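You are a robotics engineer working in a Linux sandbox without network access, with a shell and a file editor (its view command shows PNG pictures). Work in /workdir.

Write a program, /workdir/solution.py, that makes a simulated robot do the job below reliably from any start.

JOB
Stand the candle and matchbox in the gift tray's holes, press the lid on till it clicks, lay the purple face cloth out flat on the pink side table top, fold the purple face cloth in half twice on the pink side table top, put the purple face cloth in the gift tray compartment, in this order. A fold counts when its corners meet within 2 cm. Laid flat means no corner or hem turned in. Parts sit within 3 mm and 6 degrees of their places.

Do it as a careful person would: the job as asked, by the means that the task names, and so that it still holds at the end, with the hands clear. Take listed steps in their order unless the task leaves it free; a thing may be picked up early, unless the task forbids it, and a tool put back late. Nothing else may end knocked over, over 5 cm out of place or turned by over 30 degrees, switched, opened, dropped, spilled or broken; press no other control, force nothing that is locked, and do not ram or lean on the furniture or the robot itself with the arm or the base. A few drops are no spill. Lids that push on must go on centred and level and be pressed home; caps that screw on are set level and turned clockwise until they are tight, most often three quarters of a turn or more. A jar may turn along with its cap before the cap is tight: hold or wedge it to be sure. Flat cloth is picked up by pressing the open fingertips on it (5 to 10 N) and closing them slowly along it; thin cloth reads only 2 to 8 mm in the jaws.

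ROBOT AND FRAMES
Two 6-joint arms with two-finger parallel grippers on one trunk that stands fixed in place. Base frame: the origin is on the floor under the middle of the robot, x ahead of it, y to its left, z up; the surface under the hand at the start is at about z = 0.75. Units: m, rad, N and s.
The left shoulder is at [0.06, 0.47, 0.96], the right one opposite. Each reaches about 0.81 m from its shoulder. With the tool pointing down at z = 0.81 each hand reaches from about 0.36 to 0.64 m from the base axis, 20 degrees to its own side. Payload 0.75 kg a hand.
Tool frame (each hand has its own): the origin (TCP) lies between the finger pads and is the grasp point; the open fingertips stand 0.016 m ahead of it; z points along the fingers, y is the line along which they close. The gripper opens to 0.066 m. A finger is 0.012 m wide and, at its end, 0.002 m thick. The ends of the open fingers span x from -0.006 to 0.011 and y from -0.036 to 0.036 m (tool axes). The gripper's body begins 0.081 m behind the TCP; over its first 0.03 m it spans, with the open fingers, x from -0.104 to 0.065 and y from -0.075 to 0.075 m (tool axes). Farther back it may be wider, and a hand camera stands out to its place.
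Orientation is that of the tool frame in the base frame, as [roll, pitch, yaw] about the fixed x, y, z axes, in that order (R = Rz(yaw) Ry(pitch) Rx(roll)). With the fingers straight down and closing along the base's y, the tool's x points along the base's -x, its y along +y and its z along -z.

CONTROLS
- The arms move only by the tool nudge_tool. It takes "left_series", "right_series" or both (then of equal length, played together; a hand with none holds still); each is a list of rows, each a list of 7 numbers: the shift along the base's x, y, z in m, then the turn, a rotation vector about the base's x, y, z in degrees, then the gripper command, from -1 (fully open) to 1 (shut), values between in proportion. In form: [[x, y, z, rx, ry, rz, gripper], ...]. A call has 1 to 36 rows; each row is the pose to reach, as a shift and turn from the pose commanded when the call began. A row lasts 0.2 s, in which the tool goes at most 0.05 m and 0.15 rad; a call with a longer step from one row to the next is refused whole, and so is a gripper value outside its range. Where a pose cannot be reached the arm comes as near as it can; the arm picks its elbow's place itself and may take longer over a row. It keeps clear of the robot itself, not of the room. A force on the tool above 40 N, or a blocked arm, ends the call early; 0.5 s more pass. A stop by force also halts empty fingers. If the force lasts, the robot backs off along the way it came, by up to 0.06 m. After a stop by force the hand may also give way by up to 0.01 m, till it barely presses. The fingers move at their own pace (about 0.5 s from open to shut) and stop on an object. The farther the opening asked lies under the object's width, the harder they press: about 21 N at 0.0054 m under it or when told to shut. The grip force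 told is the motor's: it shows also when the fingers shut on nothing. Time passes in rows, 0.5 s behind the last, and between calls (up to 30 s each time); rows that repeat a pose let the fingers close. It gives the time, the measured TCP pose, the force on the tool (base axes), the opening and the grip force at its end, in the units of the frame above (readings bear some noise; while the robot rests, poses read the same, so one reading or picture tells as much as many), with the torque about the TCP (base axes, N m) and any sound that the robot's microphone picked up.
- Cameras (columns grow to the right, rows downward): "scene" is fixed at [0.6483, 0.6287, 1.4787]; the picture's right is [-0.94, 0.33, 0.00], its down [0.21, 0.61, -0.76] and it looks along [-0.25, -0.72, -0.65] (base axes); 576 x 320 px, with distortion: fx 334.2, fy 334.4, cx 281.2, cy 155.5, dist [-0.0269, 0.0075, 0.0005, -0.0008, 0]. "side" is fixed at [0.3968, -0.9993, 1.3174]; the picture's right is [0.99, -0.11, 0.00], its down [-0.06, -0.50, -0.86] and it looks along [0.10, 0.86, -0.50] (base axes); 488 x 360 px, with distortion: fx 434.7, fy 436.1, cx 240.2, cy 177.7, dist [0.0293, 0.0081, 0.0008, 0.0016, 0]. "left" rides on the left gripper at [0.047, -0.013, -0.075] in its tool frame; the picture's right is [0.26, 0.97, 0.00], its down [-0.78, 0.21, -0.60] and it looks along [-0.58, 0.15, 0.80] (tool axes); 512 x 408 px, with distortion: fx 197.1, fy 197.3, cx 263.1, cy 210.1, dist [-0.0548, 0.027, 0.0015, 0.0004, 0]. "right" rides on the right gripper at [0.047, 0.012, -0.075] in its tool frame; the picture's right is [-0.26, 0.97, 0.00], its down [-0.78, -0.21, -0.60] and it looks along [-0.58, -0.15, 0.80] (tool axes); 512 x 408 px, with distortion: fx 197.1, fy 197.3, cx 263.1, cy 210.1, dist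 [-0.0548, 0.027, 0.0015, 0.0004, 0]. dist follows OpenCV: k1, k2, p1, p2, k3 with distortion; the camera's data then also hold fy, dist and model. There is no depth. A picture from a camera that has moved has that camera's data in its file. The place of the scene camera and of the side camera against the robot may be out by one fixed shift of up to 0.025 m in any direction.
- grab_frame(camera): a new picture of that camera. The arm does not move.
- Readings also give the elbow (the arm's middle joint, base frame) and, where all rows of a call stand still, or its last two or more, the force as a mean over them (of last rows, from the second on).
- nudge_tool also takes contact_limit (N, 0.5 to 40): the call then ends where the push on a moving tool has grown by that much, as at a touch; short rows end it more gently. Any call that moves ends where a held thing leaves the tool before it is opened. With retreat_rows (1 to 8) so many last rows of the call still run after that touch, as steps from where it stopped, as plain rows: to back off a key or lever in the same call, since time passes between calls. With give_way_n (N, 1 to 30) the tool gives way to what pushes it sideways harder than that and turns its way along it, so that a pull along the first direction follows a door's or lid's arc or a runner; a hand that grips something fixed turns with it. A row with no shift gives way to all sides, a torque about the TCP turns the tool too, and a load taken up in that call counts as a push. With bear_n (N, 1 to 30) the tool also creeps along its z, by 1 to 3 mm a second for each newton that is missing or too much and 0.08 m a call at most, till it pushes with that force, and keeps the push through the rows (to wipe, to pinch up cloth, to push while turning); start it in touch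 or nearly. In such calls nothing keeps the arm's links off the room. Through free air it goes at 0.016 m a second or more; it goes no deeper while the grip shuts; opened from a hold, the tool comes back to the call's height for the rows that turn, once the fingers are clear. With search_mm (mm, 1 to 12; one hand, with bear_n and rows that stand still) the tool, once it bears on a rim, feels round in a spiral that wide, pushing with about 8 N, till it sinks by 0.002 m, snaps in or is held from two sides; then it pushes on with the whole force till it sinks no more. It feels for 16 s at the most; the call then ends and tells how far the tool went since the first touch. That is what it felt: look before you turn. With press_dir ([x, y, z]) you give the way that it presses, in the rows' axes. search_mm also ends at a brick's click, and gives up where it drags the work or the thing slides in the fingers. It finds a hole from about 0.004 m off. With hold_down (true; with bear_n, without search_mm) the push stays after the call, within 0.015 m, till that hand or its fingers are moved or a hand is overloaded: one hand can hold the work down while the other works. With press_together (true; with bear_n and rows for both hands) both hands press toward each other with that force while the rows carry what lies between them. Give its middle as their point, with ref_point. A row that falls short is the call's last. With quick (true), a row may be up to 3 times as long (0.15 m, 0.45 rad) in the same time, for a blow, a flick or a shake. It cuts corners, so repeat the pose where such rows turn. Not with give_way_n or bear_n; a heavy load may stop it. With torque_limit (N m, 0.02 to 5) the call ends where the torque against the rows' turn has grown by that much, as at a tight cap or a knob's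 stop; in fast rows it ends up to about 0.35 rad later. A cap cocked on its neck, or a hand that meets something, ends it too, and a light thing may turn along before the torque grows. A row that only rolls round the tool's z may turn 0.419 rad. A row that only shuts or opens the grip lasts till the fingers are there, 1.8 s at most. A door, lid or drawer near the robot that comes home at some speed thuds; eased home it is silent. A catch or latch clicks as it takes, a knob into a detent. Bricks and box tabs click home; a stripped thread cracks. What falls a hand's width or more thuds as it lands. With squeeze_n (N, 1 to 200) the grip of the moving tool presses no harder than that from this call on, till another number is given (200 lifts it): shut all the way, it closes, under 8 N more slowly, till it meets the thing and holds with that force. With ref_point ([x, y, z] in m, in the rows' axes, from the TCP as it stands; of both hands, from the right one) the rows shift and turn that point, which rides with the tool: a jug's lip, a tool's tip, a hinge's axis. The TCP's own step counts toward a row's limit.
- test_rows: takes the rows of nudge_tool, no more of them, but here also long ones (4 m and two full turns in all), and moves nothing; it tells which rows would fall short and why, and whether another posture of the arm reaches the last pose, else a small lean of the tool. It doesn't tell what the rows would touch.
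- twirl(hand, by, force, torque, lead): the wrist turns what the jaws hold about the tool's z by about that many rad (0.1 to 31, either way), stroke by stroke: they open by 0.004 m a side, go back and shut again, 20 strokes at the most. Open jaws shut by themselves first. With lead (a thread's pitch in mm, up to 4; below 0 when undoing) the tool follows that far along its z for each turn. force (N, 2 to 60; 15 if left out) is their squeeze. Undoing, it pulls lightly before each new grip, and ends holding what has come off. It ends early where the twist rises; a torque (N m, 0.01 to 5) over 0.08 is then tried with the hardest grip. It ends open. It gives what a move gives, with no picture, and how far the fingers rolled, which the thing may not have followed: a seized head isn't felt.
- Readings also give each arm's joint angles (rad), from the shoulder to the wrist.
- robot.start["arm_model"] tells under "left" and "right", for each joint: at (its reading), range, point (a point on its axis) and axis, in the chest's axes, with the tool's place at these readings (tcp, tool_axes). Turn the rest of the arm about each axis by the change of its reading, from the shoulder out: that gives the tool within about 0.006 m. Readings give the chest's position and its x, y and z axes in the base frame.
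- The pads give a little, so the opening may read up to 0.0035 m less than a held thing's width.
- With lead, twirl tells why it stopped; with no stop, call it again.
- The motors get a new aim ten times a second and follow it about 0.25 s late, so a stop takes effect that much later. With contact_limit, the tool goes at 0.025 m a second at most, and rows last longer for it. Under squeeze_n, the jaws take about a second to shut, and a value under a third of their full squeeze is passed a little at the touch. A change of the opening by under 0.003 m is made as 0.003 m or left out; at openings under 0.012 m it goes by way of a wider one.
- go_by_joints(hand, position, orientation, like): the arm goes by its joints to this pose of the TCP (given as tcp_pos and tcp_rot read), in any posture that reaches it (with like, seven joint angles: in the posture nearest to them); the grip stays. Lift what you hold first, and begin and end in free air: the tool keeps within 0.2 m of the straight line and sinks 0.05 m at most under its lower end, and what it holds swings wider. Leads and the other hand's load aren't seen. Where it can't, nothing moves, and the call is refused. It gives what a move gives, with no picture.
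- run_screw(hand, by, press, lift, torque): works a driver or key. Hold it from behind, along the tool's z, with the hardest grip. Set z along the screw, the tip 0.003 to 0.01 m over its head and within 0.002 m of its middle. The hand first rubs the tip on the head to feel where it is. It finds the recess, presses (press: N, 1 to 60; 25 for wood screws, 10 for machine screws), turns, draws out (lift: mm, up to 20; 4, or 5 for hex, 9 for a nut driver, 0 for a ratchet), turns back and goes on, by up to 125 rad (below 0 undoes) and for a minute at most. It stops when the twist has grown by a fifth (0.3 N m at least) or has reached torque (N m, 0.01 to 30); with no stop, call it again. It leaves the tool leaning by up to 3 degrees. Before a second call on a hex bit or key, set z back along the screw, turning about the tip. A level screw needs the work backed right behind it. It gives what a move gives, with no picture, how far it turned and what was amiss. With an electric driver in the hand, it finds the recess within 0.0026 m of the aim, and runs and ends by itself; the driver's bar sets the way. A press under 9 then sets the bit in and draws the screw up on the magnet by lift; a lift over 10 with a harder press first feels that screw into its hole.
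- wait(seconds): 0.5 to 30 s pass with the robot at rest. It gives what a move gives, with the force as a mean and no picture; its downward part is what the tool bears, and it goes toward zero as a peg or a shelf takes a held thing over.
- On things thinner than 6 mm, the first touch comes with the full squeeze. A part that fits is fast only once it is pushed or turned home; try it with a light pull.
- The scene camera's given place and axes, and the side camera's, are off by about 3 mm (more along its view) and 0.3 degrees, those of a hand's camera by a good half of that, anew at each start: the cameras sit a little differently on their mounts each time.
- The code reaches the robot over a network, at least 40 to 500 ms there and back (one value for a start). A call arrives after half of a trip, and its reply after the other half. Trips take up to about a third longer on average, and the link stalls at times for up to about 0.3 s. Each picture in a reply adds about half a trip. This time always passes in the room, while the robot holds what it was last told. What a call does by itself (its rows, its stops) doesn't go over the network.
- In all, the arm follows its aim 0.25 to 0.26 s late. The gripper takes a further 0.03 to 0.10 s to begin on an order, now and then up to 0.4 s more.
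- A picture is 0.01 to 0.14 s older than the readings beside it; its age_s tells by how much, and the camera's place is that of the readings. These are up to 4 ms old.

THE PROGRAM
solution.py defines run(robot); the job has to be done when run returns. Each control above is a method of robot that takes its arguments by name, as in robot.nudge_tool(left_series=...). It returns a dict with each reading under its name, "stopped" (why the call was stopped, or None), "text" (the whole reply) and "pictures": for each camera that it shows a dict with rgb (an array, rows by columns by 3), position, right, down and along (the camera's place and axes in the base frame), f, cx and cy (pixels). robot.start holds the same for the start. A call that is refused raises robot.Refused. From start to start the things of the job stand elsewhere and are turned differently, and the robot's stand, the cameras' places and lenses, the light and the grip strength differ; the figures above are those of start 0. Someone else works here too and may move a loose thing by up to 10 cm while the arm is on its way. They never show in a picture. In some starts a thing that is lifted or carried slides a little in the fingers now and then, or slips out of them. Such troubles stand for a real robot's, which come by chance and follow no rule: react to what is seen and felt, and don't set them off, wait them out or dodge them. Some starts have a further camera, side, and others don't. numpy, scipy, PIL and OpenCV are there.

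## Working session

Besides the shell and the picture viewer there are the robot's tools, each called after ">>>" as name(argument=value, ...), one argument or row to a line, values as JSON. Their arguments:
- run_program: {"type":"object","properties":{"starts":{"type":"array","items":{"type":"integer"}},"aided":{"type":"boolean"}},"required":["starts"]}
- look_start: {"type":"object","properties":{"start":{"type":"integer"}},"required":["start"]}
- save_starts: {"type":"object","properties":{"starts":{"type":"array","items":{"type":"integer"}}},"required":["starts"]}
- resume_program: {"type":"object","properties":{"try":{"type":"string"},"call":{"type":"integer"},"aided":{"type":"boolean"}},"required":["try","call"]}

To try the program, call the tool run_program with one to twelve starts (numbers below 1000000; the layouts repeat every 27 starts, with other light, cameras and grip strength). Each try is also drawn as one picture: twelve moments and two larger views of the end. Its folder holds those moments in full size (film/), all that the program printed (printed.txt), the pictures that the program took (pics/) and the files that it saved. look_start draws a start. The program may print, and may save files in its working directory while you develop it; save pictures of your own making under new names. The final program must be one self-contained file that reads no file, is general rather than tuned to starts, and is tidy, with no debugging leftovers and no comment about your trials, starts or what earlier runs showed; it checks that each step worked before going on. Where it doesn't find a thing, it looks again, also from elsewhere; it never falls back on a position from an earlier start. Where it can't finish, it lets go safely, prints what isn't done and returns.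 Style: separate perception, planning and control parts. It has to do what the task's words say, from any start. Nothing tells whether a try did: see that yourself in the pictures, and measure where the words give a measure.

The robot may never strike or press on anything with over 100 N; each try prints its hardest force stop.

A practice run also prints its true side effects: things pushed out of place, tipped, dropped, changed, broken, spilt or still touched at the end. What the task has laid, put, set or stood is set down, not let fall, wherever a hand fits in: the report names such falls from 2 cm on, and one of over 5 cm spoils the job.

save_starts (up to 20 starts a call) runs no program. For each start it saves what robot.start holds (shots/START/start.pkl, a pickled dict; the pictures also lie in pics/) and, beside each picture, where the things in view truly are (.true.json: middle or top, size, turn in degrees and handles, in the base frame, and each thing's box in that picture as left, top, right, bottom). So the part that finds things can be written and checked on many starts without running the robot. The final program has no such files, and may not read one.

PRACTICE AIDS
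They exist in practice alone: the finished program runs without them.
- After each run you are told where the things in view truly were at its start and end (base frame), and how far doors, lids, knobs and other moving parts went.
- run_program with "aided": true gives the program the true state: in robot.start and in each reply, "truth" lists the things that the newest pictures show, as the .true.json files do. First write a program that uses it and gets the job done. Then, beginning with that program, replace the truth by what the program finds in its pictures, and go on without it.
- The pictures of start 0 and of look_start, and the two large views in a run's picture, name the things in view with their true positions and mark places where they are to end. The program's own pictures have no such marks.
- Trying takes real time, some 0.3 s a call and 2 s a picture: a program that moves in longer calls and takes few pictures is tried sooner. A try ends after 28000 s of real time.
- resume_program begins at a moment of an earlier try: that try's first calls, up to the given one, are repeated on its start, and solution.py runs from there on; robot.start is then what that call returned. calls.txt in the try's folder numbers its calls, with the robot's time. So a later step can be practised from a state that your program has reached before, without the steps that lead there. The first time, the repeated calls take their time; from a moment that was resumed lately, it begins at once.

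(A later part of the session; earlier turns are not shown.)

```bash
cd /workdir && mkdir -p dev && cat > dev/summ.py <<'E'
import pickle, json, glob, numpy as np
for i in range(40):
    s=pickle.load(open(f'shots/{i}/start.pkl','rb'))
    th={}
    for f in glob.glob(f'shots/{i}/pics/*.true.json'):
        for t in json.load(open(f))['things']: th[t['name']]=t
    print('==',i, list(s['pictures'].keys()), 'L',s['left_tcp_pos'],'R',s['right_tcp_pos'], 'scene',s['pictures']['scene']['position'], 'side', s['pictures'].get('side',{}).get('position'))
    for n,t in th.items():
        print('   ',n, t.get('centre',t.get('top')), t.get('size'), t.get('yaw'), t.get('tilt'), t.get('lies_open',''), t.get('top_z',''))
E
python3 dev/summ.py
```

```text
== 0 ['scene', 'right', 'left', 'side'] L [0.2849, -0.0383, 0.958] R [0.3404, -0.4532, 1.051] scene [0.6483 0.6287 1.4787] side [ 0.3968 -0.9993  1.3174]
    lavender tin candle [0.584, -0.228, 0.776] [0.056, 0.056, 0.052] -41.0 0  
    teal matchbox [0.33, -0.478, 0.768] [0.053, 0.015, 0.037] 66.0 0  
    gold tin lid [0.432, -0.414, 0.758] [0.058, 0.058, 0.016] -152.0 0  
    purple face cloth [0.615, -0.498, 0.77] None None None 0.36 0.807
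    pink side table top [0.533, -0.058, 0.75] [1.21, 0.51] -90.0 None  
    gift tray compartment [0.412, -0.141, 0.755] [0.19, 0.19] -90.0 None  
    wooden gift tray [0.412, -0.18, 0.762] [0.282, 0.204, 0.024] -90.0 0  
    toy frog [0.702, 0.053, 0.814] [0.052, 0.048, 0.068] -104.0 0  
== 1 ['scene', 'right', 'left', 'side'] L [0.4032, 0.5812, 0.9525] R [0.3113, -0.3695, 1.0898] scene [ 0.4626 -0.9379  1.4604] side [-0.5207 -0.389   1.3218]
    lavender tin candle [0.589, -0.046, 0.776] [0.056, 0.056, 0.052] 149.0 0  
    teal matchbox [0.445, -0.405, 0.768] [0.053, 0.015, 0.037] -145.0 0  
    gold tin lid [0.367, -0.4, 0.758] [0.058, 0.058, 0.016] 74.0 0  
    purple face cloth [0.598, -0.505, 0.77] None None None 0.34 0.808
    pink side table top [0.533, -0.058, 0.75] [1.21, 0.51] -90.0 None  
    gift tray compartment [0.412, -0.141, 0.755] [0.19, 0.19] -90.0 None  
    pink glass bead [0.444, 0.567, 0.757] [0.014, 0.013, 0.013] -50.0 0  
    curled wax shaving [0.379, 0.568, 0.751] [0.013, 0.005, 0.003] 81.0 0  
    green resin bow [0.444, 0.593, 0.752] [0.02, 0.012, 0.005] -110.0 0  
== 2 ['scene', 'right', 'left', 'side'] L [0.3507, 0.0252, 0.9585] R [0.3742, -0.4035, 1.0521] scene [0.4997 1.0352 2.1843] side [ 0.1303 -1.0094  1.1596]
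    lavender tin candle [0.577, -0.106, 0.776] [0.056, 0.056, 0.052] 156.0 0  
    teal matchbox [0.417, -0.405, 0.768] [0.053, 0.015, 0.037] 165.0 0  
    gold tin lid [0.588, -0.258, 0.758] [0.058, 0.058, 0.016] 160.0 0  
    purple face cloth [0.511, -0.474, 0.771] None None None 0.33 0.809
    pink side table top [0.533, -0.058, 0.75] [1.21, 0.51] -90.0 None  
    gift tray compartment [0.412, -0.141, 0.755] [0.19, 0.19] -90.0 None  
    wooden gift tray [0.412, -0.18, 0.762] [0.282, 0.204, 0.024] -90.0 0  
    toy frog [0.702, 0.053, 0.814] [0.052, 0.048, 0.068] -104.0 0  
    toy mouse [0.708, 0.104, 0.803] [0.036, 0.033, 0.046] -104.0 0  
    toy crab [0.698, 0.176, 0.797] [0.028, 0.026, 0.034] -98.0 0  
    toy duck [0.71, 0.138, 0.792] [0.02, 0.018, 0.024] -98.0 0  
    toy lamb [0.698, 0.212, 0.796] [0.024, 0.022, 0.031] -98.0 0  
    toy owl [0.762, 0.051, 0.846] [0.046, 0.043, 0.06] -104.0 0  
    toy pig [0.761, 0.099, 0.847] [0.047, 0.044, 0.061] -104.0 0  
    pink bauble [0.655, 0.28, 0.785] [0.032, 0.032, 0.03] -90.0 0  
    clear display stand [0.734, 0.126, 0.783] [0.196, 0.104, 0.066] -90.0 0  
== 3 ['scene', 'right', 'left', 'side'] L [0.3517, 0.0237, 0.9587] R [0.2902, -0.37, 0.9965] scene [ 0.5781 -0.9098  1.4601] side [0.4321 0.7828 1.2431]
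    lavender tin candle [0.609, -0.122, 0.776] [0.056, 0.056, 0.052] 155.0 0  
    teal matchbox [0.446, -0.404, 0.768] [0.053, 0.015, 0.037] 56.0 0  
    gold tin lid [0.616, -0.286, 0.758] [0.058, 0.058, 0.016] 146.0 0  
    purple face cloth [0.622, -0.488, 0.771] None None None 0.33 0.809
    pink side table top [0.533, -0.058, 0.75] [1.21, 0.51] -90.0 None  
    gift tray compartment [0.412, -0.141, 0.755] [0.19, 0.19] -90.0 None  
    wooden gift tray [0.412, -0.18, 0.762] [0.282, 0.204, 0.024] -90.0 0  
    toy frog [0.702, 0.053, 0.814] [0.052, 0.048, 0.068] -104.0 0  
    toy mouse [0.708, 0.104, 0.803] [0.036, 0.033, 0.046] -104.0 0  
    toy crab [0.698, 0.176, 0.797] [0.028, 0.026, 0.034] -98.0 0  
    toy duck [0.71, 0.138, 0.792] [0.02, 0.018, 0.024] -98.0 0  
    toy owl [0.762, 0.051, 0.846] [0.046, 0.043, 0.06] -104.0 0  
    toy lamb [0.698, 0.212, 0.796] [0.024, 0.022, 0.031] -98.0 0  
    toy pig [0.761, 0.099, 0.847] [0.047, 0.044, 0.061] -104.0 0  
    clear display stand [0.734, 0.126, 0.783] [0.196, 0.104, 0.066] -90.0 0  
    pink bauble [0.655, 0.28, 0.785] [0.032, 0.032, 0.03] -90.0 0  
== 4 ['scene', 'right', 'left', 'side'] L [0.3518, 0.0027, 0.9582] R [0.2893, -0.3405, 1.0126] scene [ 0.553  -0.8954  1.4817] side [0.4123 0.8052 1.1484]
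    lavender tin candle [0.646, -0.11, 0.776] [0.056, 0.056, 0.052] 77.0 0  
    teal matchbox [0.366, -0.434, 0.768] [0.053, 0.015, 0.037] -150.0 0  
    gold tin lid [0.599, -0.24, 0.758] [0.058, 0.058, 0.016] -166.0 0  
    purple face cloth [0.55, -0.515, 0.772] None None None 0.33 0.808
    pink side table top [0.533, -0.058, 0.75] [1.21, 0.51] -90.0 None  
    gift tray compartment [0.412, -0.141, 0.755] [0.19, 0.19] -90.0 None  
    wooden gift tray [0.412, -0.18, 0.762] [0.282, 0.204, 0.024] -90.0 0  
    toy frog [0.702, 0.053, 0.814] [0.052, 0.048, 0.068] -104.0 0  
    toy mouse [0.708, 0.104, 0.803] [0.036, 0.033, 0.046] -104.0 0  
    toy duck [0.71, 0.138, 0.792] [0.02, 0.018, 0.024] -98.0 0  
    toy crab [0.698, 0.176, 0.797] [0.028, 0.026, 0.034] -98.0 0  
    toy owl [0.762, 0.051, 0.846] [0.046, 0.043, 0.06] -104.0 0  
    toy pig [0.761, 0.099, 0.847] [0.047, 0.044, 0.061] -104.0 0  
    toy lamb [0.698, 0.212, 0.796] [0.024, 0.022, 0.031] -98.0 0  
    clear display stand [0.734, 0.126, 0.783] [0.196, 0.104, 0.066] -90.0 0  
    pink bauble [0.655, 0.28, 0.785] [0.032, 0.032, 0.03] -90.0 0  
== 5 ['scene', 'right', 'left', 'side'] L [0.2874, -0.0188, 0.9798] R [0.4195, -0.3779, 1.0858] scene [ 0.2503 -0.9333  1.4168] side [0.6062 0.7631 1.245 ]
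    lavender tin candle [0.611, -0.149, 0.776] [0.056, 0.056, 0.052] -18.0 0  
    teal matchbox [0.462, -0.452, 0.768] [0.053, 0.015, 0.037] -38.0 0  
    gold tin lid [0.596, -0.263, 0.758] [0.058, 0.058, 0.016] -99.0 0  
    purple face cloth [0.589, -0.503, 0.773] None None None 0.32 0.81
    pink side table top [0.533, -0.058, 0.75] [1.21, 0.51] -90.0 None  
    gift tray compartment [0.412, -0.141, 0.755] [0.19, 0.19] -90.0 None  
    wooden gift tray [0.412, -0.18, 0.762] [0.282, 0.204, 0.024] -90.0 0  
== 6 ['scene', 'right', 'left', 'side'] L [0.3517, -0.0122, 0.9584] R [0.3225, -0.3127, 1.0344] scene [ 0.6532 -0.8711  1.4856] side [0.5084 0.7991 1.1659]
    lavender tin candle [0.633, -0.135, 0.776] [0.056, 0.056, 0.052] -25.0 0  
    teal matchbox [0.393, -0.534, 0.768] [0.053, 0.015, 0.037] -17.0 0  
    gold tin lid [0.614, -0.313, 0.758] [0.058, 0.058, 0.016] -158.0 0  
    purple face cloth [0.603, -0.441, 0.771] None None None 0.35 0.809
    pink side table top [0.533, -0.058, 0.75] [1.21, 0.51] -90.0 None  
    gift tray compartment [0.412, -0.141, 0.755] [0.19, 0.19] -90.0 None  
    wooden gift tray [0.412, -0.18, 0.762] [0.282, 0.204, 0.024] -90.0 0  
    toy frog [0.702, 0.053, 0.814] [0.052, 0.048, 0.068] -104.0 0  
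    toy mouse [0.708, 0.104, 0.803] [0.036, 0.033, 0.046] -104.0 0  
    toy duck [0.71, 0.138, 0.792] [0.02, 0.018, 0.024] -98.0 0  
    toy crab [0.698, 0.176, 0.797] [0.028, 0.026, 0.034] -98.0 0  
    toy owl [0.762, 0.051, 0.846] [0.046, 0.043, 0.06] -104.0 0  
    toy pig [0.761, 0.099, 0.847] [0.047, 0.044, 0.061] -104.0 0  
    clear display stand [0.734, 0.126, 0.783] [0.196, 0.104, 0.066] -90.0 0  
    toy lamb [0.698, 0.212, 0.796] [0.024, 0.022, 0.031] -98.0 0  
== 7 ['scene', 'right', 'left', 'side'] L [0.398, 0.5958, 0.9494] R [0.296, -0.345, 1.0429] scene [0.1806 0.6507 1.7533] side [0.0082 0.9772 1.1156]
    lavender tin candle [0.57, -0.055, 0.776] [0.056, 0.056, 0.052] 151.0 0  
    teal matchbox [0.449, -0.411, 0.768] [0.053, 0.015, 0.037] -36.0 0  
    gold tin lid [0.591, -0.218, 0.758] [0.058, 0.058, 0.016] 179.0 0  
    purple face cloth [0.605, -0.474, 0.771] None None None 0.34 0.808
    pink side table top [0.533, -0.058, 0.75] [1.21, 0.51] -90.0 None  
    gift tray compartment [0.412, -0.141, 0.755] [0.19, 0.19] -90.0 None  
    curled wax shaving [0.388, 0.568, 0.751] [0.013, 0.005, 0.003] 105.0 0  
    pink glass bead [0.444, 0.567, 0.757] [0.014, 0.013, 0.013] -50.0 0  
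== 8 ['scene', 'right', 'left', 'side'] L [0.3522, -0.0109, 0.9577] R [0.4096, -0.4337, 1.0464] scene [-0.3873 -0.3075  1.4713] side [ 0.1302 -1.0316  1.1022]
    lavender tin candle [0.396, -0.38, 0.776] [0.056, 0.056, 0.052] -14.0 0  
    teal matchbox [0.302, -0.418, 0.768] [0.053, 0.015, 0.037] 175.0 0  
    gold tin lid [0.561, -0.233, 0.758] [0.058, 0.058, 0.016] -83.0 0  
    purple face cloth [0.542, -0.493, 0.773] None None None 0.32 0.811
    pink side table top [0.483, -0.058, 0.75] [1.21, 0.51] -90.0 None  
    gift tray compartment [0.362, -0.141, 0.755] [0.19, 0.19] -90.0 None  
    wooden gift tray [0.362, -0.18, 0.762] [0.282, 0.204, 0.024] -90.0 0  
    toy frog [0.652, 0.053, 0.814] [0.052, 0.048, 0.068] -104.0 0  
    toy mouse [0.658, 0.104, 0.803] [0.036, 0.033, 0.046] -104.0 0  
    toy duck [0.66, 0.138, 0.792] [0.02, 0.018, 0.024] -98.0 0  
    toy owl [0.712, 0.051, 0.846] [0.046, 0.043, 0.06] -104.0 0  
    toy crab [0.648, 0.176, 0.797] [0.028, 0.026, 0.034] -98.0 0  
    toy pig [0.711, 0.099, 0.847] [0.047, 0.044, 0.061] -104.0 0  
    clear display stand [0.684, 0.126, 0.783] [0.196, 0.104, 0.066] -90.0 0  
    toy lamb [0.648, 0.212, 0.796] [0.024, 0.022, 0.031] -98.0 0  
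    toy chick [0.712, 0.148, 0.847] [0.048, 0.045, 0.063] -104.0 0  
== 9 ['scene', 'right', 'left', 'side'] L [0.2881, 0.0162, 1.0378] R [0.3422, -0.3404, 0.9966] scene [0.2689 0.8006 1.8421] side [ 0.666  -1.0311  1.1258]
    lavender tin candle [0.572, -0.156, 0.776] [0.056, 0.056, 0.052] -130.0 0  
    teal matchbox [0.58, -0.246, 0.768] [0.053, 0.015, 0.037] -173.0 0  
    gold tin lid [0.628, -0.32, 0.758] [0.058, 0.058, 0.016] -125.0 0  
    purple face cloth [0.522, -0.507, 0.772] None None None 0.33 0.812
    pink side table top [0.533, -0.058, 0.75] [1.21, 0.51] -90.0 None  
    gift tray compartment [0.412, -0.141, 0.755] [0.19, 0.19] -90.0 None  
    wooden gift tray [0.412, -0.18, 0.762] [0.282, 0.204, 0.024] -90.0 0  
== 10 ['scene', 'right', 'left', 'side'] L [0.4047, 0.5771, 0.9533] R [0.3509, -0.3304, 0.9862] scene [0.4017 0.6732 1.7471] side [-1.1000e-03 -9.7750e-01  1.1511e+00]
    lavender tin candle [0.572, -0.059, 0.776] [0.056, 0.056, 0.052] -2.0 0  
    teal matchbox [0.33, -0.413, 0.768] [0.053, 0.015, 0.037] -153.0 0  
    gold tin lid [0.536, -0.3, 0.758] [0.058, 0.058, 0.016] 99.0 0  
    purple face cloth [0.452, -0.496, 0.772] None None None 0.33 0.809
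    pink side table top [0.483, -0.058, 0.75] [1.21, 0.51] -90.0 None  
    gift tray compartment [0.362, -0.141, 0.755] [0.19, 0.19] -90.0 None  
    pink glass bead [0.394, 0.567, 0.757] [0.014, 0.013, 0.013] -50.0 0  
    green glass bead [0.413, 0.587, 0.756] [0.012, 0.011, 0.011] -10.0 0  
    purple glass bead [0.428, 0.574, 0.756] [0.012, 0.011, 0.011] 50.0 0  
    yellow glass bead [0.425, 0.609, 0.756] [0.013, 0.012, 0.012] -70.0 0  
    green resin bow [0.394, 0.593, 0.752] [0.02, 0.012, 0.005] -110.0 0  
    cream glass bead [0.44, 0.604, 0.755] [0.011, 0.01, 0.01] 30.0 0  
    green paint tube cap [0.607, 0.579, 0.911] [0.021, 0.021, 0.014] 178.0 82  
    brown resin bow [0.408, 0.61, 0.752] [0.02, 0.012, 0.005] -15.0 0  
    grey glass bead [0.424, 0.626, 0.756] [0.013, 0.012, 0.012] -90.0 0  
    black resin bow [0.445, 0.586, 0.752] [0.02, 0.012, 0.005] 10.0 0  
== 11 ['scene', 'right', 'left', 'side'] L [0.2861, -0.0252, 0.9582] R [0.337, -0.4317, 1.0439] scene [0.5203 0.6207 1.5061] side [ 0.0267 -0.9255  1.2829]
    lavender tin candle [0.619, -0.122, 0.776] [0.056, 0.056, 0.052] 81.0 0  
    teal matchbox [0.317, -0.469, 0.768] [0.053, 0.015, 0.037] -46.0 0  
    gold tin lid [0.604, -0.251, 0.758] [0.058, 0.058, 0.016] -112.0 0  
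    purple face cloth [0.502, -0.498, 0.771] None None None 0.34 0.809
    pink side table top [0.483, -0.058, 0.75] [1.21, 0.51] -90.0 None  
    gift tray compartment [0.362, -0.141, 0.755] [0.19, 0.19] -90.0 None  
    wooden gift tray [0.362, -0.18, 0.762] [0.282, 0.204, 0.024] -90.0 0  
    toy frog [0.652, 0.053, 0.814] [0.052, 0.048, 0.068] -104.0 0  
    toy mouse [0.658, 0.104, 0.803] [0.036, 0.033, 0.046] -104.0 0  
    toy duck [0.66, 0.138, 0.792] [0.02, 0.018, 0.024] -98.0 0  
    toy crab [0.648, 0.176, 0.797] [0.028, 0.026, 0.034] -98.0 0  
    toy owl [0.712, 0.051, 0.846] [0.046, 0.043, 0.06] -104.0 0  
== 12 ['scene', 'right', 'left', 'side'] L [0.4006, 0.5885, 0.9476] R [0.3444, -0.3745, 1.0381] scene [0.4145 0.7979 1.6388] side [ 0.321  -0.9876  1.3228]
    lavender tin candle [0.64, -0.086, 0.776] [0.056, 0.056, 0.052] -71.0 0  
    teal matchbox [0.347, -0.428, 0.768] [0.053, 0.015, 0.037] -59.0 0  
    gold tin lid [0.588, -0.286, 0.758] [0.058, 0.058, 0.016] -105.0 0  
    purple face cloth [0.577, -0.506, 0.771] None None None 0.34 0.808
    pink side table top [0.533, -0.058, 0.75] [1.21, 0.51] -90.0 None  
    gift tray compartment [0.412, -0.141, 0.755] [0.19, 0.19] -90.0 None  
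    curled wax shaving [0.379, 0.568, 0.751] [0.013, 0.005, 0.003] 81.0 0  
    pink glass bead [0.444, 0.567, 0.757] [0.014, 0.013, 0.013] -50.0 0  
== 13 ['scene', 'right', 'left', 'side'] L [0.352, 0.0048, 0.9581] R [0.2986, -0.3279, 0.9954] scene [0.4806 0.4439 1.7013] side [ 0.1767 -1.0305  1.1259]
    lavender tin candle [0.597, -0.164, 0.776] [0.056, 0.056, 0.052] 7.0 0  
    teal matchbox [0.432, -0.459, 0.768] [0.053, 0.015, 0.037] -12.0 0  
    gold tin lid [0.618, -0.264, 0.758] [0.058, 0.058, 0.016] -89.0 0  
    purple face cloth [0.53, -0.464, 0.771] None None None 0.33 0.809
    pink side table top [0.533, -0.058, 0.75] [1.21, 0.51] -90.0 None  
    gift tray compartment [0.412, -0.141, 0.755] [0.19, 0.19] -90.0 None  
    wooden gift tray [0.412, -0.18, 0.762] [0.282, 0.204, 0.024] -90.0 0  
    toy frog [0.702, 0.053, 0.814] [0.052, 0.048, 0.068] -104.0 0  
    toy mouse [0.708, 0.104, 0.803] [0.036, 0.033, 0.046] -104.0 0  
    toy duck [0.71, 0.138, 0.792] [0.02, 0.018, 0.024] -98.0 0  
    toy crab [0.698, 0.176, 0.797] [0.028, 0.026, 0.034] -98.0 0  
    toy owl [0.762, 0.051, 0.846] [0.046, 0.043, 0.06] -104.0 0  
    toy pig [0.761, 0.099, 0.847] [0.047, 0.044, 0.061] -104.0 0  
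    toy lamb [0.698, 0.212, 0.796] [0.024, 0.022, 0.031] -98.0 0  
    clear display stand [0.734, 0.126, 0.783] [0.196, 0.104, 0.066] -90.0 0  
    pink bauble [0.655, 0.28, 0.785] [0.032, 0.032, 0.03] -90.0 0  
== 14 ['scene', 'right', 'left', 'side'] L [0.3518, 0.014, 0.9586] R [0.4315, -0.3829, 1.0696] scene [ 0.3746 -0.873   1.997 ] side [0.4081 0.8117 1.1126]
    lavender tin candle [0.649, -0.109, 0.776] [0.056, 0.056, 0.052] 65.0 0  
    teal matchbox [0.323, -0.38, 0.768] [0.053, 0.015, 0.037] 130.0 0  
    gold tin lid [0.637, -0.201, 0.758] [0.058, 0.058, 0.016] 77.0 0  
    purple face cloth [0.514, -0.456, 0.771] None None None 0.34 0.808
    pink side table top [0.533, -0.058, 0.75] [1.21, 0.51] -90.0 None  
    gift tray compartment [0.412, -0.141, 0.755] [0.19, 0.19] -90.0 None  
    wooden gift tray [0.412, -0.18, 0.762] [0.282, 0.204, 0.024] -90.0 0  
< truncated lines 193-302 >
...] side [0.52   0.8145 1.0661]
    lavender tin candle [0.663, -0.263, 0.776] [0.056, 0.056, 0.052] -5.0 0  
    teal matchbox [0.351, -0.375, 0.768] [0.053, 0.015, 0.037] -17.0 0  
    gold tin lid [0.609, -0.164, 0.758] [0.058, 0.058, 0.016] 172.0 0  
    purple face cloth [0.567, -0.481, 0.773] None None None 0.32 0.809
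    pink side table top [0.533, -0.058, 0.75] [1.21, 0.51] -90.0 None  
    gift tray compartment [0.412, -0.141, 0.755] [0.19, 0.19] -90.0 None  
    wooden gift tray [0.412, -0.18, 0.762] [0.282, 0.204, 0.024] -90.0 0  
    toy frog [0.702, 0.053, 0.814] [0.052, 0.048, 0.068] -104.0 0  
== 25 ['scene', 'right', 'left', 'side'] L [0.3514, 0.0243, 0.9942] R [0.2941, -0.3863, 1.033] scene [ 0.5414 -0.7168  1.6744] side [0.4796 0.8073 1.1445]
    lavender tin candle [0.597, -0.189, 0.776] [0.056, 0.056, 0.052] 120.0 0  
    teal matchbox [0.394, -0.396, 0.768] [0.053, 0.015, 0.037] -158.0 0  
    gold tin lid [0.629, -0.289, 0.758] [0.058, 0.058, 0.016] 66.0 0  
    purple face cloth [0.594, -0.48, 0.772] None None None 0.34 0.813
    pink side table top [0.533, -0.058, 0.75] [1.21, 0.51] -90.0 None  
    gift tray compartment [0.412, -0.141, 0.755] [0.19, 0.19] -90.0 None  
    wooden gift tray [0.412, -0.18, 0.762] [0.282, 0.204, 0.024] -90.0 0  
    toy frog [0.702, 0.053, 0.814] [0.052, 0.048, 0.068] -104.0 0  
    toy mouse [0.708, 0.104, 0.803] [0.036, 0.033, 0.046] -104.0 0  
    toy crab [0.698, 0.176, 0.797] [0.028, 0.026, 0.034] -98.0 0  
    toy duck [0.71, 0.138, 0.792] [0.02, 0.018, 0.024] -98.0 0  
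    toy owl [0.762, 0.051, 0.846] [0.046, 0.043, 0.06] -104.0 0  
    toy pig [0.761, 0.099, 0.847] [0.047, 0.044, 0.061] -104.0 0  
    toy lamb [0.698, 0.212, 0.796] [0.024, 0.022, 0.031] -98.0 0  
    clear display stand [0.734, 0.126, 0.783] [0.196, 0.104, 0.066] -90.0 0  
== 26 ['scene', 'right', 'left', 'side'] L [0.2871, -0.0158, 0.9581] R [0.3898, -0.3507, 1.0838] scene [0.4857 0.8496 1.8041] side [0.3374 0.794  1.1962]
    lavender tin candle [0.622, -0.094, 0.776] [0.056, 0.056, 0.052] 179.0 0  
    teal matchbox [0.357, -0.4, 0.768] [0.053, 0.015, 0.037] 142.0 0  
    gold tin lid [0.587, -0.227, 0.758] [0.058, 0.058, 0.016] -135.0 0  
    purple face cloth [0.585, -0.456, 0.772] None None None 0.33 0.809
    pink side table top [0.533, -0.058, 0.75] [1.21, 0.51] -90.0 None  
    gift tray compartment [0.412, -0.141, 0.755] [0.19, 0.19] -90.0 None  
    wooden gift tray [0.412, -0.18, 0.762] [0.282, 0.204, 0.024] -90.0 0  
    toy frog [0.702, 0.053, 0.814] [0.052, 0.048, 0.068] -104.0 0  
== 27 ['scene', 'right', 'left', 'side'] L [0.2834, -0.0478, 0.9577] R [0.2587, -0.3837, 1.0557] scene [ 0.6459 -0.8675  1.4937] side [0.6577 0.7708 1.179 ]
    lavender tin candle [0.584, -0.228, 0.776] [0.056, 0.056, 0.052] -41.0 0  
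    teal matchbox [0.33, -0.478, 0.768] [0.053, 0.015, 0.037] 66.0 0  
    gold tin lid [0.432, -0.414, 0.758] [0.058, 0.058, 0.016] -152.0 0  
    purple face cloth [0.615, -0.498, 0.77] None None None 0.36 0.807
    pink side table top [0.533, -0.058, 0.75] [1.21, 0.51] -90.0 None  
    gift tray compartment [0.412, -0.141, 0.755] [0.19, 0.19] -90.0 None  
    wooden gift tray [0.412, -0.18, 0.762] [0.282, 0.204, 0.024] -90.0 0  
== 28 ['scene', 'right', 'left', 'side'] L [0.4033, 0.5812, 0.9527] R [0.3079, -0.373, 0.987] scene [0.4442 0.8528 1.5717] side [ 0.4281 -1.0309  1.2492]
    lavender tin candle [0.589, -0.046, 0.776] [0.056, 0.056, 0.052] 149.0 0  
    teal matchbox [0.445, -0.405, 0.768] [0.053, 0.015, 0.037] -145.0 0  
    gold tin lid [0.367, -0.4, 0.758] [0.058, 0.058, 0.016] 74.0 0  
    purple face cloth [0.598, -0.505, 0.77] None None None 0.34 0.808
    pink side table top [0.533, -0.058, 0.75] [1.21, 0.51] -90.0 None  
    gift tray compartment [0.412, -0.141, 0.755] [0.19, 0.19] -90.0 None  
    pink glass bead [0.444, 0.567, 0.757] [0.014, 0.013, 0.013] -50.0 0  
    curled wax shaving [0.379, 0.568, 0.751] [0.013, 0.005, 0.003] 81.0 0  
    green resin bow [0.444, 0.593, 0.752] [0.02, 0.012, 0.005] -110.0 0  
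== 29 ['scene', 'right', 'left', 'side'] L [0.4004, 0.5903, 0.9494] R [0.414, -0.369, 1.04] scene [ 0.5916 -0.7855  1.6393] side [ 0.093  -0.9259  1.3572]
    lavender tin candle [0.577, -0.106, 0.776] [0.056, 0.056, 0.052] 156.0 0  
    teal matchbox [0.417, -0.405, 0.768] [0.053, 0.015, 0.037] 165.0 0  
    gold tin lid [0.588, -0.258, 0.758] [0.058, 0.058, 0.016] 160.0 0  
    purple face cloth [0.511, -0.474, 0.771] None None None 0.33 0.809
    pink side table top [0.533, -0.058, 0.75] [1.21, 0.51] -90.0 None  
    gift tray compartment [0.412, -0.141, 0.755] [0.19, 0.19] -90.0 None  
    curled wax shaving [0.419, 0.566, 0.751] [0.014, 0.006, 0.003] 38.0 0  
    pink glass bead [0.444, 0.567, 0.757] [0.014, 0.013, 0.013] -50.0 0  
== 30 ['scene', 'right', 'left', 'side'] L [0.2888, 0.0182, 1.037] R [0.3576, -0.3184, 1.0305] scene [0.3865 0.8579 1.7958] side [0.2953 0.7921 1.1841]
    lavender tin candle [0.609, -0.122, 0.776] [0.056, 0.056, 0.052] 155.0 0  
    teal matchbox [0.446, -0.404, 0.768] [0.053, 0.015, 0.037] 56.0 0  
    gold tin lid [0.616, -0.286, 0.758] [0.058, 0.058, 0.016] 146.0 0  
    purple face cloth [0.622, -0.488, 0.771] None None None 0.33 0.809
    pink side table top [0.533, -0.058, 0.75] [1.21, 0.51] -90.0 None  
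    gift tray compartment [0.412, -0.141, 0.755] [0.19, 0.19] -90.0 None  
    wooden gift tray [0.412, -0.18, 0.762] [0.282, 0.204, 0.024] -90.0 0  
== 31 ['scene', 'right', 'left', 'side'] L [0.3508, 0.0334, 1.0108] R [0.4351, -0.4011, 1.0031] scene [0.4879 0.8313 1.8175] side [ 0.3553 -1.0167  1.2626]
    lavender tin candle [0.646, -0.11, 0.776] [0.056, 0.056, 0.052] 77.0 0  
    teal matchbox [0.365, -0.434, 0.768] [0.053, 0.015, 0.037] -150.0 0  
    gold tin lid [0.599, -0.24, 0.758] [0.058, 0.058, 0.016] -167.0 0  
    purple face cloth [0.549, -0.515, 0.772] None None None 0.33 0.808
    pink side table top [0.533, -0.058, 0.75] [1.21, 0.51] -90.0 None  
    gift tray compartment [0.412, -0.141, 0.755] [0.19, 0.19] -90.0 None  
    wooden gift tray [0.412, -0.18, 0.762] [0.282, 0.204, 0.024] -90.0 0  
    toy frog [0.702, 0.053, 0.814] [0.052, 0.048, 0.068] -104.0 0  
    toy mouse [0.708, 0.104, 0.803] [0.036, 0.033, 0.046] -104.0 0  
    toy crab [0.698, 0.176, 0.797] [0.028, 0.026, 0.034] -98.0 0  
    toy duck [0.71, 0.138, 0.792] [0.02, 0.018, 0.024] -98.0 0  
    toy owl [0.762, 0.051, 0.846] [0.046, 0.043, 0.06] -104.0 0  
    toy lamb [0.698, 0.212, 0.796] [0.024, 0.022, 0.031] -98.0 0  
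    toy pig [0.761, 0.099, 0.847] [0.047, 0.044, 0.061] -104.0 0  
== 32 ['scene', 'right', 'left', 'side'] L [0.2868, -0.02, 0.9582] R [0.3491, -0.3505, 1.0427] scene [0.3975 1.0609 2.1618] side [0.1966 1.1198 1.2689]
    lavender tin candle [0.611, -0.148, 0.776] [0.056, 0.056, 0.052] -18.0 0  
    teal matchbox [0.462, -0.452, 0.768] [0.053, 0.015, 0.037] -38.0 0  
    gold tin lid [0.596, -0.263, 0.758] [0.058, 0.058, 0.016] -99.0 0  
    purple face cloth [0.589, -0.503, 0.773] None None None 0.32 0.81
    pink side table top [0.533, -0.058, 0.75] [1.21, 0.51] -90.0 None  
    gift tray compartment [0.412, -0.141, 0.755] [0.19, 0.19] -90.0 None  
    wooden gift tray [0.412, -0.18, 0.762] [0.282, 0.204, 0.024] -90.0 0  
    toy frog [0.702, 0.053, 0.814] [0.052, 0.048, 0.068] -104.0 0  
== 33 ['scene', 'right', 'left', 'side'] L [0.3516, -0.0075, 0.9584] R [0.3063, -0.3447, 1.0153] scene [ 0.6079 -0.8914  1.9733] side [0.436  1.1367 1.271 ]
    lavender tin candle [0.633, -0.135, 0.776] [0.056, 0.056, 0.052] -25.0 0  
    teal matchbox [0.393, -0.534, 0.768] [0.053, 0.015, 0.037] -17.0 0  
    gold tin lid [0.614, -0.313, 0.758] [0.058, 0.058, 0.016] -158.0 0  
    purple face cloth [0.603, -0.441, 0.771] None None None 0.35 0.809
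    pink side table top [0.533, -0.058, 0.75] [1.21, 0.51] -90.0 None  
    gift tray compartment [0.412, -0.141, 0.755] [0.19, 0.19] -90.0 None  
    wooden gift tray [0.412, -0.18, 0.762] [0.282, 0.204, 0.024] -90.0 0  
    toy frog [0.702, 0.053, 0.814] [0.052, 0.048, 0.068] -104.0 0  
    toy mouse [0.708, 0.104, 0.803] [0.036, 0.033, 0.046] -104.0 0  
    toy duck [0.71, 0.138, 0.792] [0.02, 0.018, 0.024] -98.0 0  
    toy crab [0.698, 0.176, 0.797] [0.028, 0.026, 0.034] -98.0 0  
    toy owl [0.762, 0.051, 0.846] [0.046, 0.043, 0.06] -104.0 0  
    toy pig [0.761, 0.099, 0.847] [0.047, 0.044, 0.061] -104.0 0  
    clear display stand [0.734, 0.126, 0.783] [0.196, 0.104, 0.066] -90.0 0  
    toy lamb [0.698, 0.212, 0.796] [0.024, 0.022, 0.031] -98.0 0  
== 34 ['scene', 'right', 'left', 'side'] L [0.3984, 0.596, 0.9492] R [0.3648, -0.35, 1.0611] scene [ 0.6512 -0.7083  1.703 ] side [ 0.1108 -1.0061  1.1304]
    lavender tin candle [0.57, -0.055, 0.776] [0.056, 0.056, 0.052] 151.0 0  
    teal matchbox [0.449, -0.411, 0.768] [0.053, 0.015, 0.037] -36.0 0  
    gold tin lid [0.591, -0.218, 0.758] [0.058, 0.058, 0.016] 179.0 0  
    purple face cloth [0.605, -0.474, 0.771] None None None 0.34 0.808
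    pink side table top [0.533, -0.058, 0.75] [1.21, 0.51] -90.0 None  
    gift tray compartment [0.412, -0.141, 0.755] [0.19, 0.19] -90.0 None  
    curled wax shaving [0.388, 0.568, 0.751] [0.013, 0.005, 0.003] 105.0 0  
    pink glass bead [0.444, 0.567, 0.757] [0.014, 0.013, 0.013] -50.0 0  
== 35 ['scene', 'right', 'left', 'side'] L [0.2854, -0.0379, 0.9578] R [0.3105, -0.3982, 1.0585] scene [-0.4068 -0.3445  1.4279] side [ 0.4842 -1.0524  1.1369]
    lavender tin candle [0.396, -0.38, 0.776] [0.056, 0.056, 0.052] -14.0 0  
    teal matchbox [0.302, -0.418, 0.768] [0.053, 0.015, 0.037] 175.0 0  
    gold tin lid [0.561, -0.233, 0.758] [0.058, 0.058, 0.016] -83.0 0  
    purple face cloth [0.542, -0.493, 0.773] None None None 0.32 0.811
    pink side table top [0.483, -0.058, 0.75] [1.21, 0.51] -90.0 None  
    gift tray compartment [0.362, -0.141, 0.755] [0.19, 0.19] -90.0 None  
    wooden gift tray [0.362, -0.18, 0.762] [0.282, 0.204, 0.024] -90.0 0  
    toy frog [0.652, 0.053, 0.814] [0.052, 0.048, 0.068] -104.0 0  
    toy mouse [0.658, 0.104, 0.803] [0.036, 0.033, 0.046] -104.0 0  
    toy duck [0.66, 0.138, 0.792] [0.02, 0.018, 0.024] -98.0 0  
    toy owl [0.712, 0.051, 0.846] [0.046, 0.043, 0.06] -104.0 0  
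    toy crab [0.648, 0.176, 0.797] [0.028, 0.026, 0.034] -98.0 0  
== 36 ['scene', 'right', 'left', 'side'] L [0.3517, -0.0018, 0.958] R [0.3092, -0.3526, 1.0859] scene [ 0.5801 -0.6983  1.6825] side [ 0.4663 -1.068   1.0917]
    lavender tin candle [0.572, -0.156, 0.776] [0.056, 0.056, 0.052] -130.0 0  
    teal matchbox [0.58, -0.246, 0.768] [0.053, 0.015, 0.037] -173.0 0  
    gold tin lid [0.628, -0.32, 0.758] [0.058, 0.058, 0.016] -125.0 0  
    purple face cloth [0.522, -0.507, 0.772] None None None 0.33 0.812
    pink side table top [0.533, -0.058, 0.75] [1.21, 0.51] -90.0 None  
    gift tray compartment [0.412, -0.141, 0.755] [0.19, 0.19] -90.0 None  
    wooden gift tray [0.412, -0.18, 0.762] [0.282, 0.204, 0.024] -90.0 0  
    toy frog [0.702, 0.053, 0.814] [0.052, 0.048, 0.068] -104.0 0  
    toy mouse [0.708, 0.104, 0.803] [0.036, 0.033, 0.046] -104.0 0  
    toy duck [0.71, 0.138, 0.792] [0.02, 0.018, 0.024] -98.0 0  
    toy crab [0.698, 0.176, 0.797] [0.028, 0.026, 0.034] -98.0 0  
    toy owl [0.762, 0.051, 0.846] [0.046, 0.043, 0.06] -104.0 0  
    toy pig [0.761, 0.099, 0.847] [0.047, 0.044, 0.061] -104.0 0  
    toy lamb [0.698, 0.212, 0.796] [0.024, 0.022, 0.031] -98.0 0  
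    clear display stand [0.734, 0.126, 0.783] [0.196, 0.104, 0.066] -90.0 0  
== 37 ['scene', 'right', 'left', 'side'] L [0.4049, 0.5769, 0.9545] R [0.2912, -0.3863, 1.0339] scene [ 0.486  -1.0607  1.8665] side [ 0.4977 -1.0163  1.2439]
    lavender tin candle [0.572, -0.059, 0.776] [0.056, 0.056, 0.052] -2.0 0  
    teal matchbox [0.33, -0.413, 0.768] [0.053, 0.015, 0.037] -153.0 0  
    gold tin lid [0.536, -0.3, 0.758] [0.058, 0.058, 0.016] 99.0 0  
    purple face cloth [0.452, -0.496, 0.772] None None None 0.33 0.809
    pink side table top [0.483, -0.058, 0.75] [1.21, 0.51] -90.0 None  
    gift tray compartment [0.362, -0.141, 0.755] [0.19, 0.19] -90.0 None  
    pink glass bead [0.394, 0.567, 0.757] [0.014, 0.013, 0.013] -50.0 0  
    green glass bead [0.413, 0.587, 0.756] [0.012, 0.011, 0.011] -10.0 0  
    purple glass bead [0.428, 0.574, 0.756] [0.012, 0.011, 0.011] 50.0 0  
    yellow glass bead [0.425, 0.609, 0.756] [0.013, 0.012, 0.012] -70.0 0  
    green resin bow [0.394, 0.593, 0.752] [0.02, 0.012, 0.005] -110.0 0  
    cream glass bead [0.44, 0.604, 0.755] [0.011, 0.01, 0.01] 30.0 0  
    green paint tube cap [0.607, 0.579, 0.911] [0.021, 0.021, 0.014] 178.0 82  
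    brown resin bow [0.408, 0.61, 0.752] [0.02, 0.012, 0.005] -15.0 0  
    grey glass bead [0.424, 0.626, 0.756] [0.013, 0.012, 0.012] -90.0 0  
    black resin bow [0.445, 0.586, 0.752] [0.02, 0.012, 0.005] 10.0 0  
== 38 ['scene', 'right', 'left', 'side'] L [0.3514, 0.0004, 0.9579] R [0.3994, -0.4031, 1.0711] scene [ 0.3766 -0.7303  1.6619] side [0.6038 0.7888 1.0866]
    lavender tin candle [0.619, -0.122, 0.776] [0.056, 0.056, 0.052] 81.0 0  
    teal matchbox [0.317, -0.469, 0.768] [0.053, 0.015, 0.037] -46.0 0  
    gold tin lid [0.604, -0.251, 0.758] [0.058, 0.058, 0.016] -112.0 0  
    purple face cloth [0.502, -0.498, 0.771] None None None 0.34 0.809
    pink side table top [0.483, -0.058, 0.75] [1.21, 0.51] -90.0 None  
    gift tray compartment [0.362, -0.141, 0.755] [0.19, 0.19] -90.0 None  
    wooden gift tray [0.362, -0.18, 0.762] [0.282, 0.204, 0.024] -90.0 0  
    toy frog [0.652, 0.053, 0.814] [0.052, 0.048, 0.068] -104.0 0  
    toy mouse [0.658, 0.104, 0.803] [0.036, 0.033, 0.046] -104.0 0  
    toy duck [0.66, 0.138, 0.792] [0.02, 0.018, 0.024] -98.0 0  
    toy crab [0.648, 0.176, 0.797] [0.028, 0.026, 0.034] -98.0 0  
    toy owl [0.712, 0.051, 0.846] [0.046, 0.043, 0.06] -104.0 0  
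    toy pig [0.711, 0.099, 0.847] [0.047, 0.044, 0.061] -104.0 0  
    clear display stand [0.684, 0.126, 0.783] [0.196, 0.104, 0.066] -90.0 0  
    toy lamb [0.648, 0.212, 0.796] [0.024, 0.022, 0.031] -98.0 0  
    toy chick [0.712, 0.148, 0.847] [0.048, 0.045, 0.063] -104.0 0  
== 39 ['scene', 'right', 'left', 'side'] L [0.4005, 0.5885, 0.9475] R [0.3484, -0.3124, 1.0914] scene [0.6497 0.9468 1.9619] side [0.1316 1.0013 1.1439]
    lavender tin candle [0.64, -0.086, 0.776] [0.056, 0.056, 0.052] -71.0 0  
    teal matchbox [0.347, -0.428, 0.768] [0.053, 0.015, 0.037] -59.0 0  
    gold tin lid [0.588, -0.286, 0.758] [0.058, 0.058, 0.016] -105.0 0  
    purple face cloth [0.577, -0.506, 0.771] None None None 0.34 0.808
    pink side table top [0.533, -0.058, 0.75] [1.21, 0.51] -90.0 None  
    gift tray compartment [0.412, -0.141, 0.755] [0.19, 0.19] -90.0 None  
    curled wax shaving [0.379, 0.568, 0.751] [0.013, 0.005, 0.003] 81.0 0  
    pink glass bead [0.444, 0.567, 0.757] [0.014, 0.013, 0.013] -50.0 0  
```

```bash
cd /workdir && cat > dev/summ2.py <<'E'
import pickle, json, glob, numpy as np, cv2
W=330;H=330
tiles=[]
for i in range(27):
    s=pickle.load(open(f'shots/{i}/start.pkl','rb'))
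    th={}
    for f in glob.glob(f'shots/{i}/pics/*.true.json'):
        for t in json.load(open(f))['things']: th[t['name']]=t
    im=np.full((H,W,3),255,np.uint8)
    sc=380
    P=lambda x,y:(int((0.15-y)*sc),int((0.88-x)*sc))
    def rect(c,sz,yaw,col):
        a=np.radians(yaw);u=np.array([np.cos(a),np.sin(a)]);v=np.array([-u[1],u[0]])
        pts=[P(*(np.array(c[:2])+u*sz[0]/2*p+v*sz[1]/2*q)) for p,q in((1,1),(1,-1),(-1,-1),(-1,1))]
        cv2.polylines(im,[np.array(pts)],True,col,1)
    t=th['pink side table top'];rect(t['top'],t['size'],t['yaw'],(200,100,255))
    t=th['gift tray compartment'];rect(t['top'],t['size'],t['yaw'],(0,100,200)); rect(np.array(t['top'])+[0,-0.039,0],[0.282,0.204],-90,(0,100,200))
    for n,col in(('lavender tin candle',(255,0,0)),('gold tin lid',(0,180,220))):
        t=th[n];cv2.circle(im,P(*t['centre'][:2]),int(t['size'][0]/2*sc),col,-1)
    t=th['teal matchbox'];rect(t['centre'],t['size'],t['yaw'],(100,100,0))
    t=th['purple face cloth'];cv2.polylines(im,[np.array([P(*c[:2]) for c in t['corners']])],True,(150,0,150),1)
    for c in t['own_corners']: cv2.circle(im,P(*c[:2]),2,(0,0,255),-1)
    cv2.circle(im,P(0.06,-0.47),4,(0,0,0),-1)
    cv2.putText(im,f"{i} tx={th['pink side table top']['top'][0]} {th['gift tray compartment']['top'][1]} {th['gift tray compartment']['yaw']}",(5,15),0,0.45,(0,0,0),1)
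    tiles.append(im[:260])
while len(tiles)%6: tiles.append(np.zeros_like(tiles[0]))
cv2.imwrite('dev/layouts.png',np.vstack([np.hstack(tiles[k:k+6]) for k in range(0,len(tiles),6)]))
n=0
for i in range(40):
    s=pickle.load(open(f'shots/{i}/start.pkl','rb'))
    print(i,[(k,v['rgb'].shape[:2],int(v['f'])) for k,v in s['pictures'].items()])
E
python3 dev/summ2.py
```

```text
0 [('scene', (320, 576), 334), ('right', (408, 512), 197), ('left', (408, 512), 197), ('side', (360, 488), 434)]
1 [('scene', (320, 576), 315), ('right', (408, 512), 197), ('left', (408, 512), 197), ('side', (360, 488), 429)]
2 [('scene', (320, 576), 428), ('right', (408, 512), 197), ('left', (408, 512), 197), ('side', (360, 488), 461)]
3 [('scene', (320, 576), 314), ('right', (408, 512), 197), ('left', (408, 512), 197), ('side', (360, 488), 461)]
4 [('scene', (320, 576), 317), ('right', (408, 512), 197), ('left', (408, 512), 197), ('side', (360, 488), 480)]
5 [('scene', (320, 576), 413), ('right', (408, 512), 197), ('left', (408, 512), 197), ('side', (360, 488), 470)]
6 [('scene', (320, 576), 304), ('right', (408, 512), 197), ('left', (408, 512), 197), ('side', (360, 488), 480)]
7 [('scene', (320, 576), 366), ('right', (408, 512), 197), ('left', (408, 512), 197), ('side', (360, 488), 480)]
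8 [('scene', (320, 576), 428), ('right', (408, 512), 197), ('left', (408, 512), 197), ('side', (360, 488), 475)]
9 [('scene', (320, 576), 415), ('right', (408, 512), 197), ('left', (408, 512), 197), ('side', (360, 488), 476)]
10 [('scene', (320, 576), 353), ('right', (408, 512), 197), ('left', (408, 512), 197), ('side', (360, 488), 453)]
11 [('scene', (320, 576), 314), ('right', (408, 512), 197), ('left', (408, 512), 197), ('side', (360, 488), 447)]
12 [('scene', (320, 576), 386), ('right', (408, 512), 197), ('left', (408, 512), 197), ('side', (360, 488), 456)]
13 [('scene', (320, 576), 286), ('right', (408, 512), 197), ('left', (408, 512), 197), ('side', (360, 488), 471)]
14 [('scene', (320, 576), 428), ('right', (408, 512), 197), ('left', (408, 512), 197), ('side', (360, 488), 480)]
15 [('scene', (320, 576), 321), ('right', (408, 512), 197), ('left', (408, 512), 197), ('side', (360, 488), 450)]
16 [('scene', (320, 576), 372), ('right', (408, 512), 197), ('left', (408, 512), 197), ('side', (360, 488), 464)]
17 [('scene', (320, 576), 380), ('right', (408, 512), 197), ('left', (408, 512), 197), ('side', (360, 488), 480)]
18 [('scene', (320, 576), 297), ('right', (408, 512), 197), ('left', (408, 512), 197), ('side', (360, 488), 480)]
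19 [('scene', (320, 576), 380), ('right', (408, 512), 197), ('left', (408, 512), 197), ('side', (360, 488), 480)]
20 [('scene', (320, 576), 401), ('right', (408, 512), 197), ('left', (408, 512), 197), ('side', (360, 488), 480)]
21 [('scene', (320, 576), 302), ('right', (408, 512), 197), ('left', (408, 512), 197), ('side', (360, 488), 451)]
22 [('scene', (320, 576), 315), ('right', (408, 512), 197), ('left', (408, 512), 197), ('side', (360, 488), 480)]
23 [('scene', (320, 576), 249), ('right', (408, 512), 197), ('left', (408, 512), 197), ('side', (360, 488), 451)]
24 [('scene', (320, 576), 352), ('right', (408, 512), 197), ('left', (408, 512), 197), ('side', (360, 488), 480)]
25 [('scene', (320, 576), 287), ('right', (408, 512), 197), ('left', (408, 512), 197), ('side', (360, 488), 480)]
26 [('scene', (320, 576), 426), ('right', (408, 512), 197), ('left', (408, 512), 197), ('side', (360, 488), 480)]
27 [('scene', (320, 576), 295), ('right', (408, 512), 197), ('left', (408, 512), 197), ('side', (360, 488), 480)]
28 [('scene', (320, 576), 409), ('right', (408, 512), 197), ('left', (408, 512), 197), ('side', (360, 488), 445)]
29 [('scene', (320, 576), 266), ('right', (408, 512), 197), ('left', (408, 512), 197), ('side', (360, 488), 464)]
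30 [('scene', (320, 576), 424), ('right', (408, 512), 197), ('left', (408, 512), 197), ('side', (360, 488), 480)]
31 [('scene', (320, 576), 420), ('right', (408, 512), 197), ('left', (408, 512), 197), ('side', (360, 488), 469)]
32 [('scene', (320, 576), 428), ('right', (408, 512), 197), ('left', (408, 512), 197), ('side', (360, 488), 480)]
33 [('scene', (320, 576), 412), ('right', (408, 512), 197), ('left', (408, 512), 197), ('side', (360, 488), 480)]
34 [('scene', (320, 576), 289), ('right', (408, 512), 197), ('left', (408, 512), 197), ('side', (360, 488), 452)]
35 [('scene', (320, 576), 428), ('right', (408, 512), 197), ('left', (408, 512), 197), ('side', (360, 488), 480)]
36 [('scene', (320, 576), 281), ('right', (408, 512), 197), ('left', (408, 512), 197), ('side', (360, 488), 480)]
37 [('scene', (320, 576), 374), ('right', (408, 512), 197), ('left', (408, 512), 197), ('side', (360, 488), 429)]
38 [('scene', (320, 576), 312), ('right', (408, 512), 197), ('left', (408, 512), 197), ('side', (360, 488), 480)]
39 [('scene', (320, 576), 428), ('right', (408, 512), 197), ('left', (408, 512), 197), ('side', (360, 488), 480)]
```

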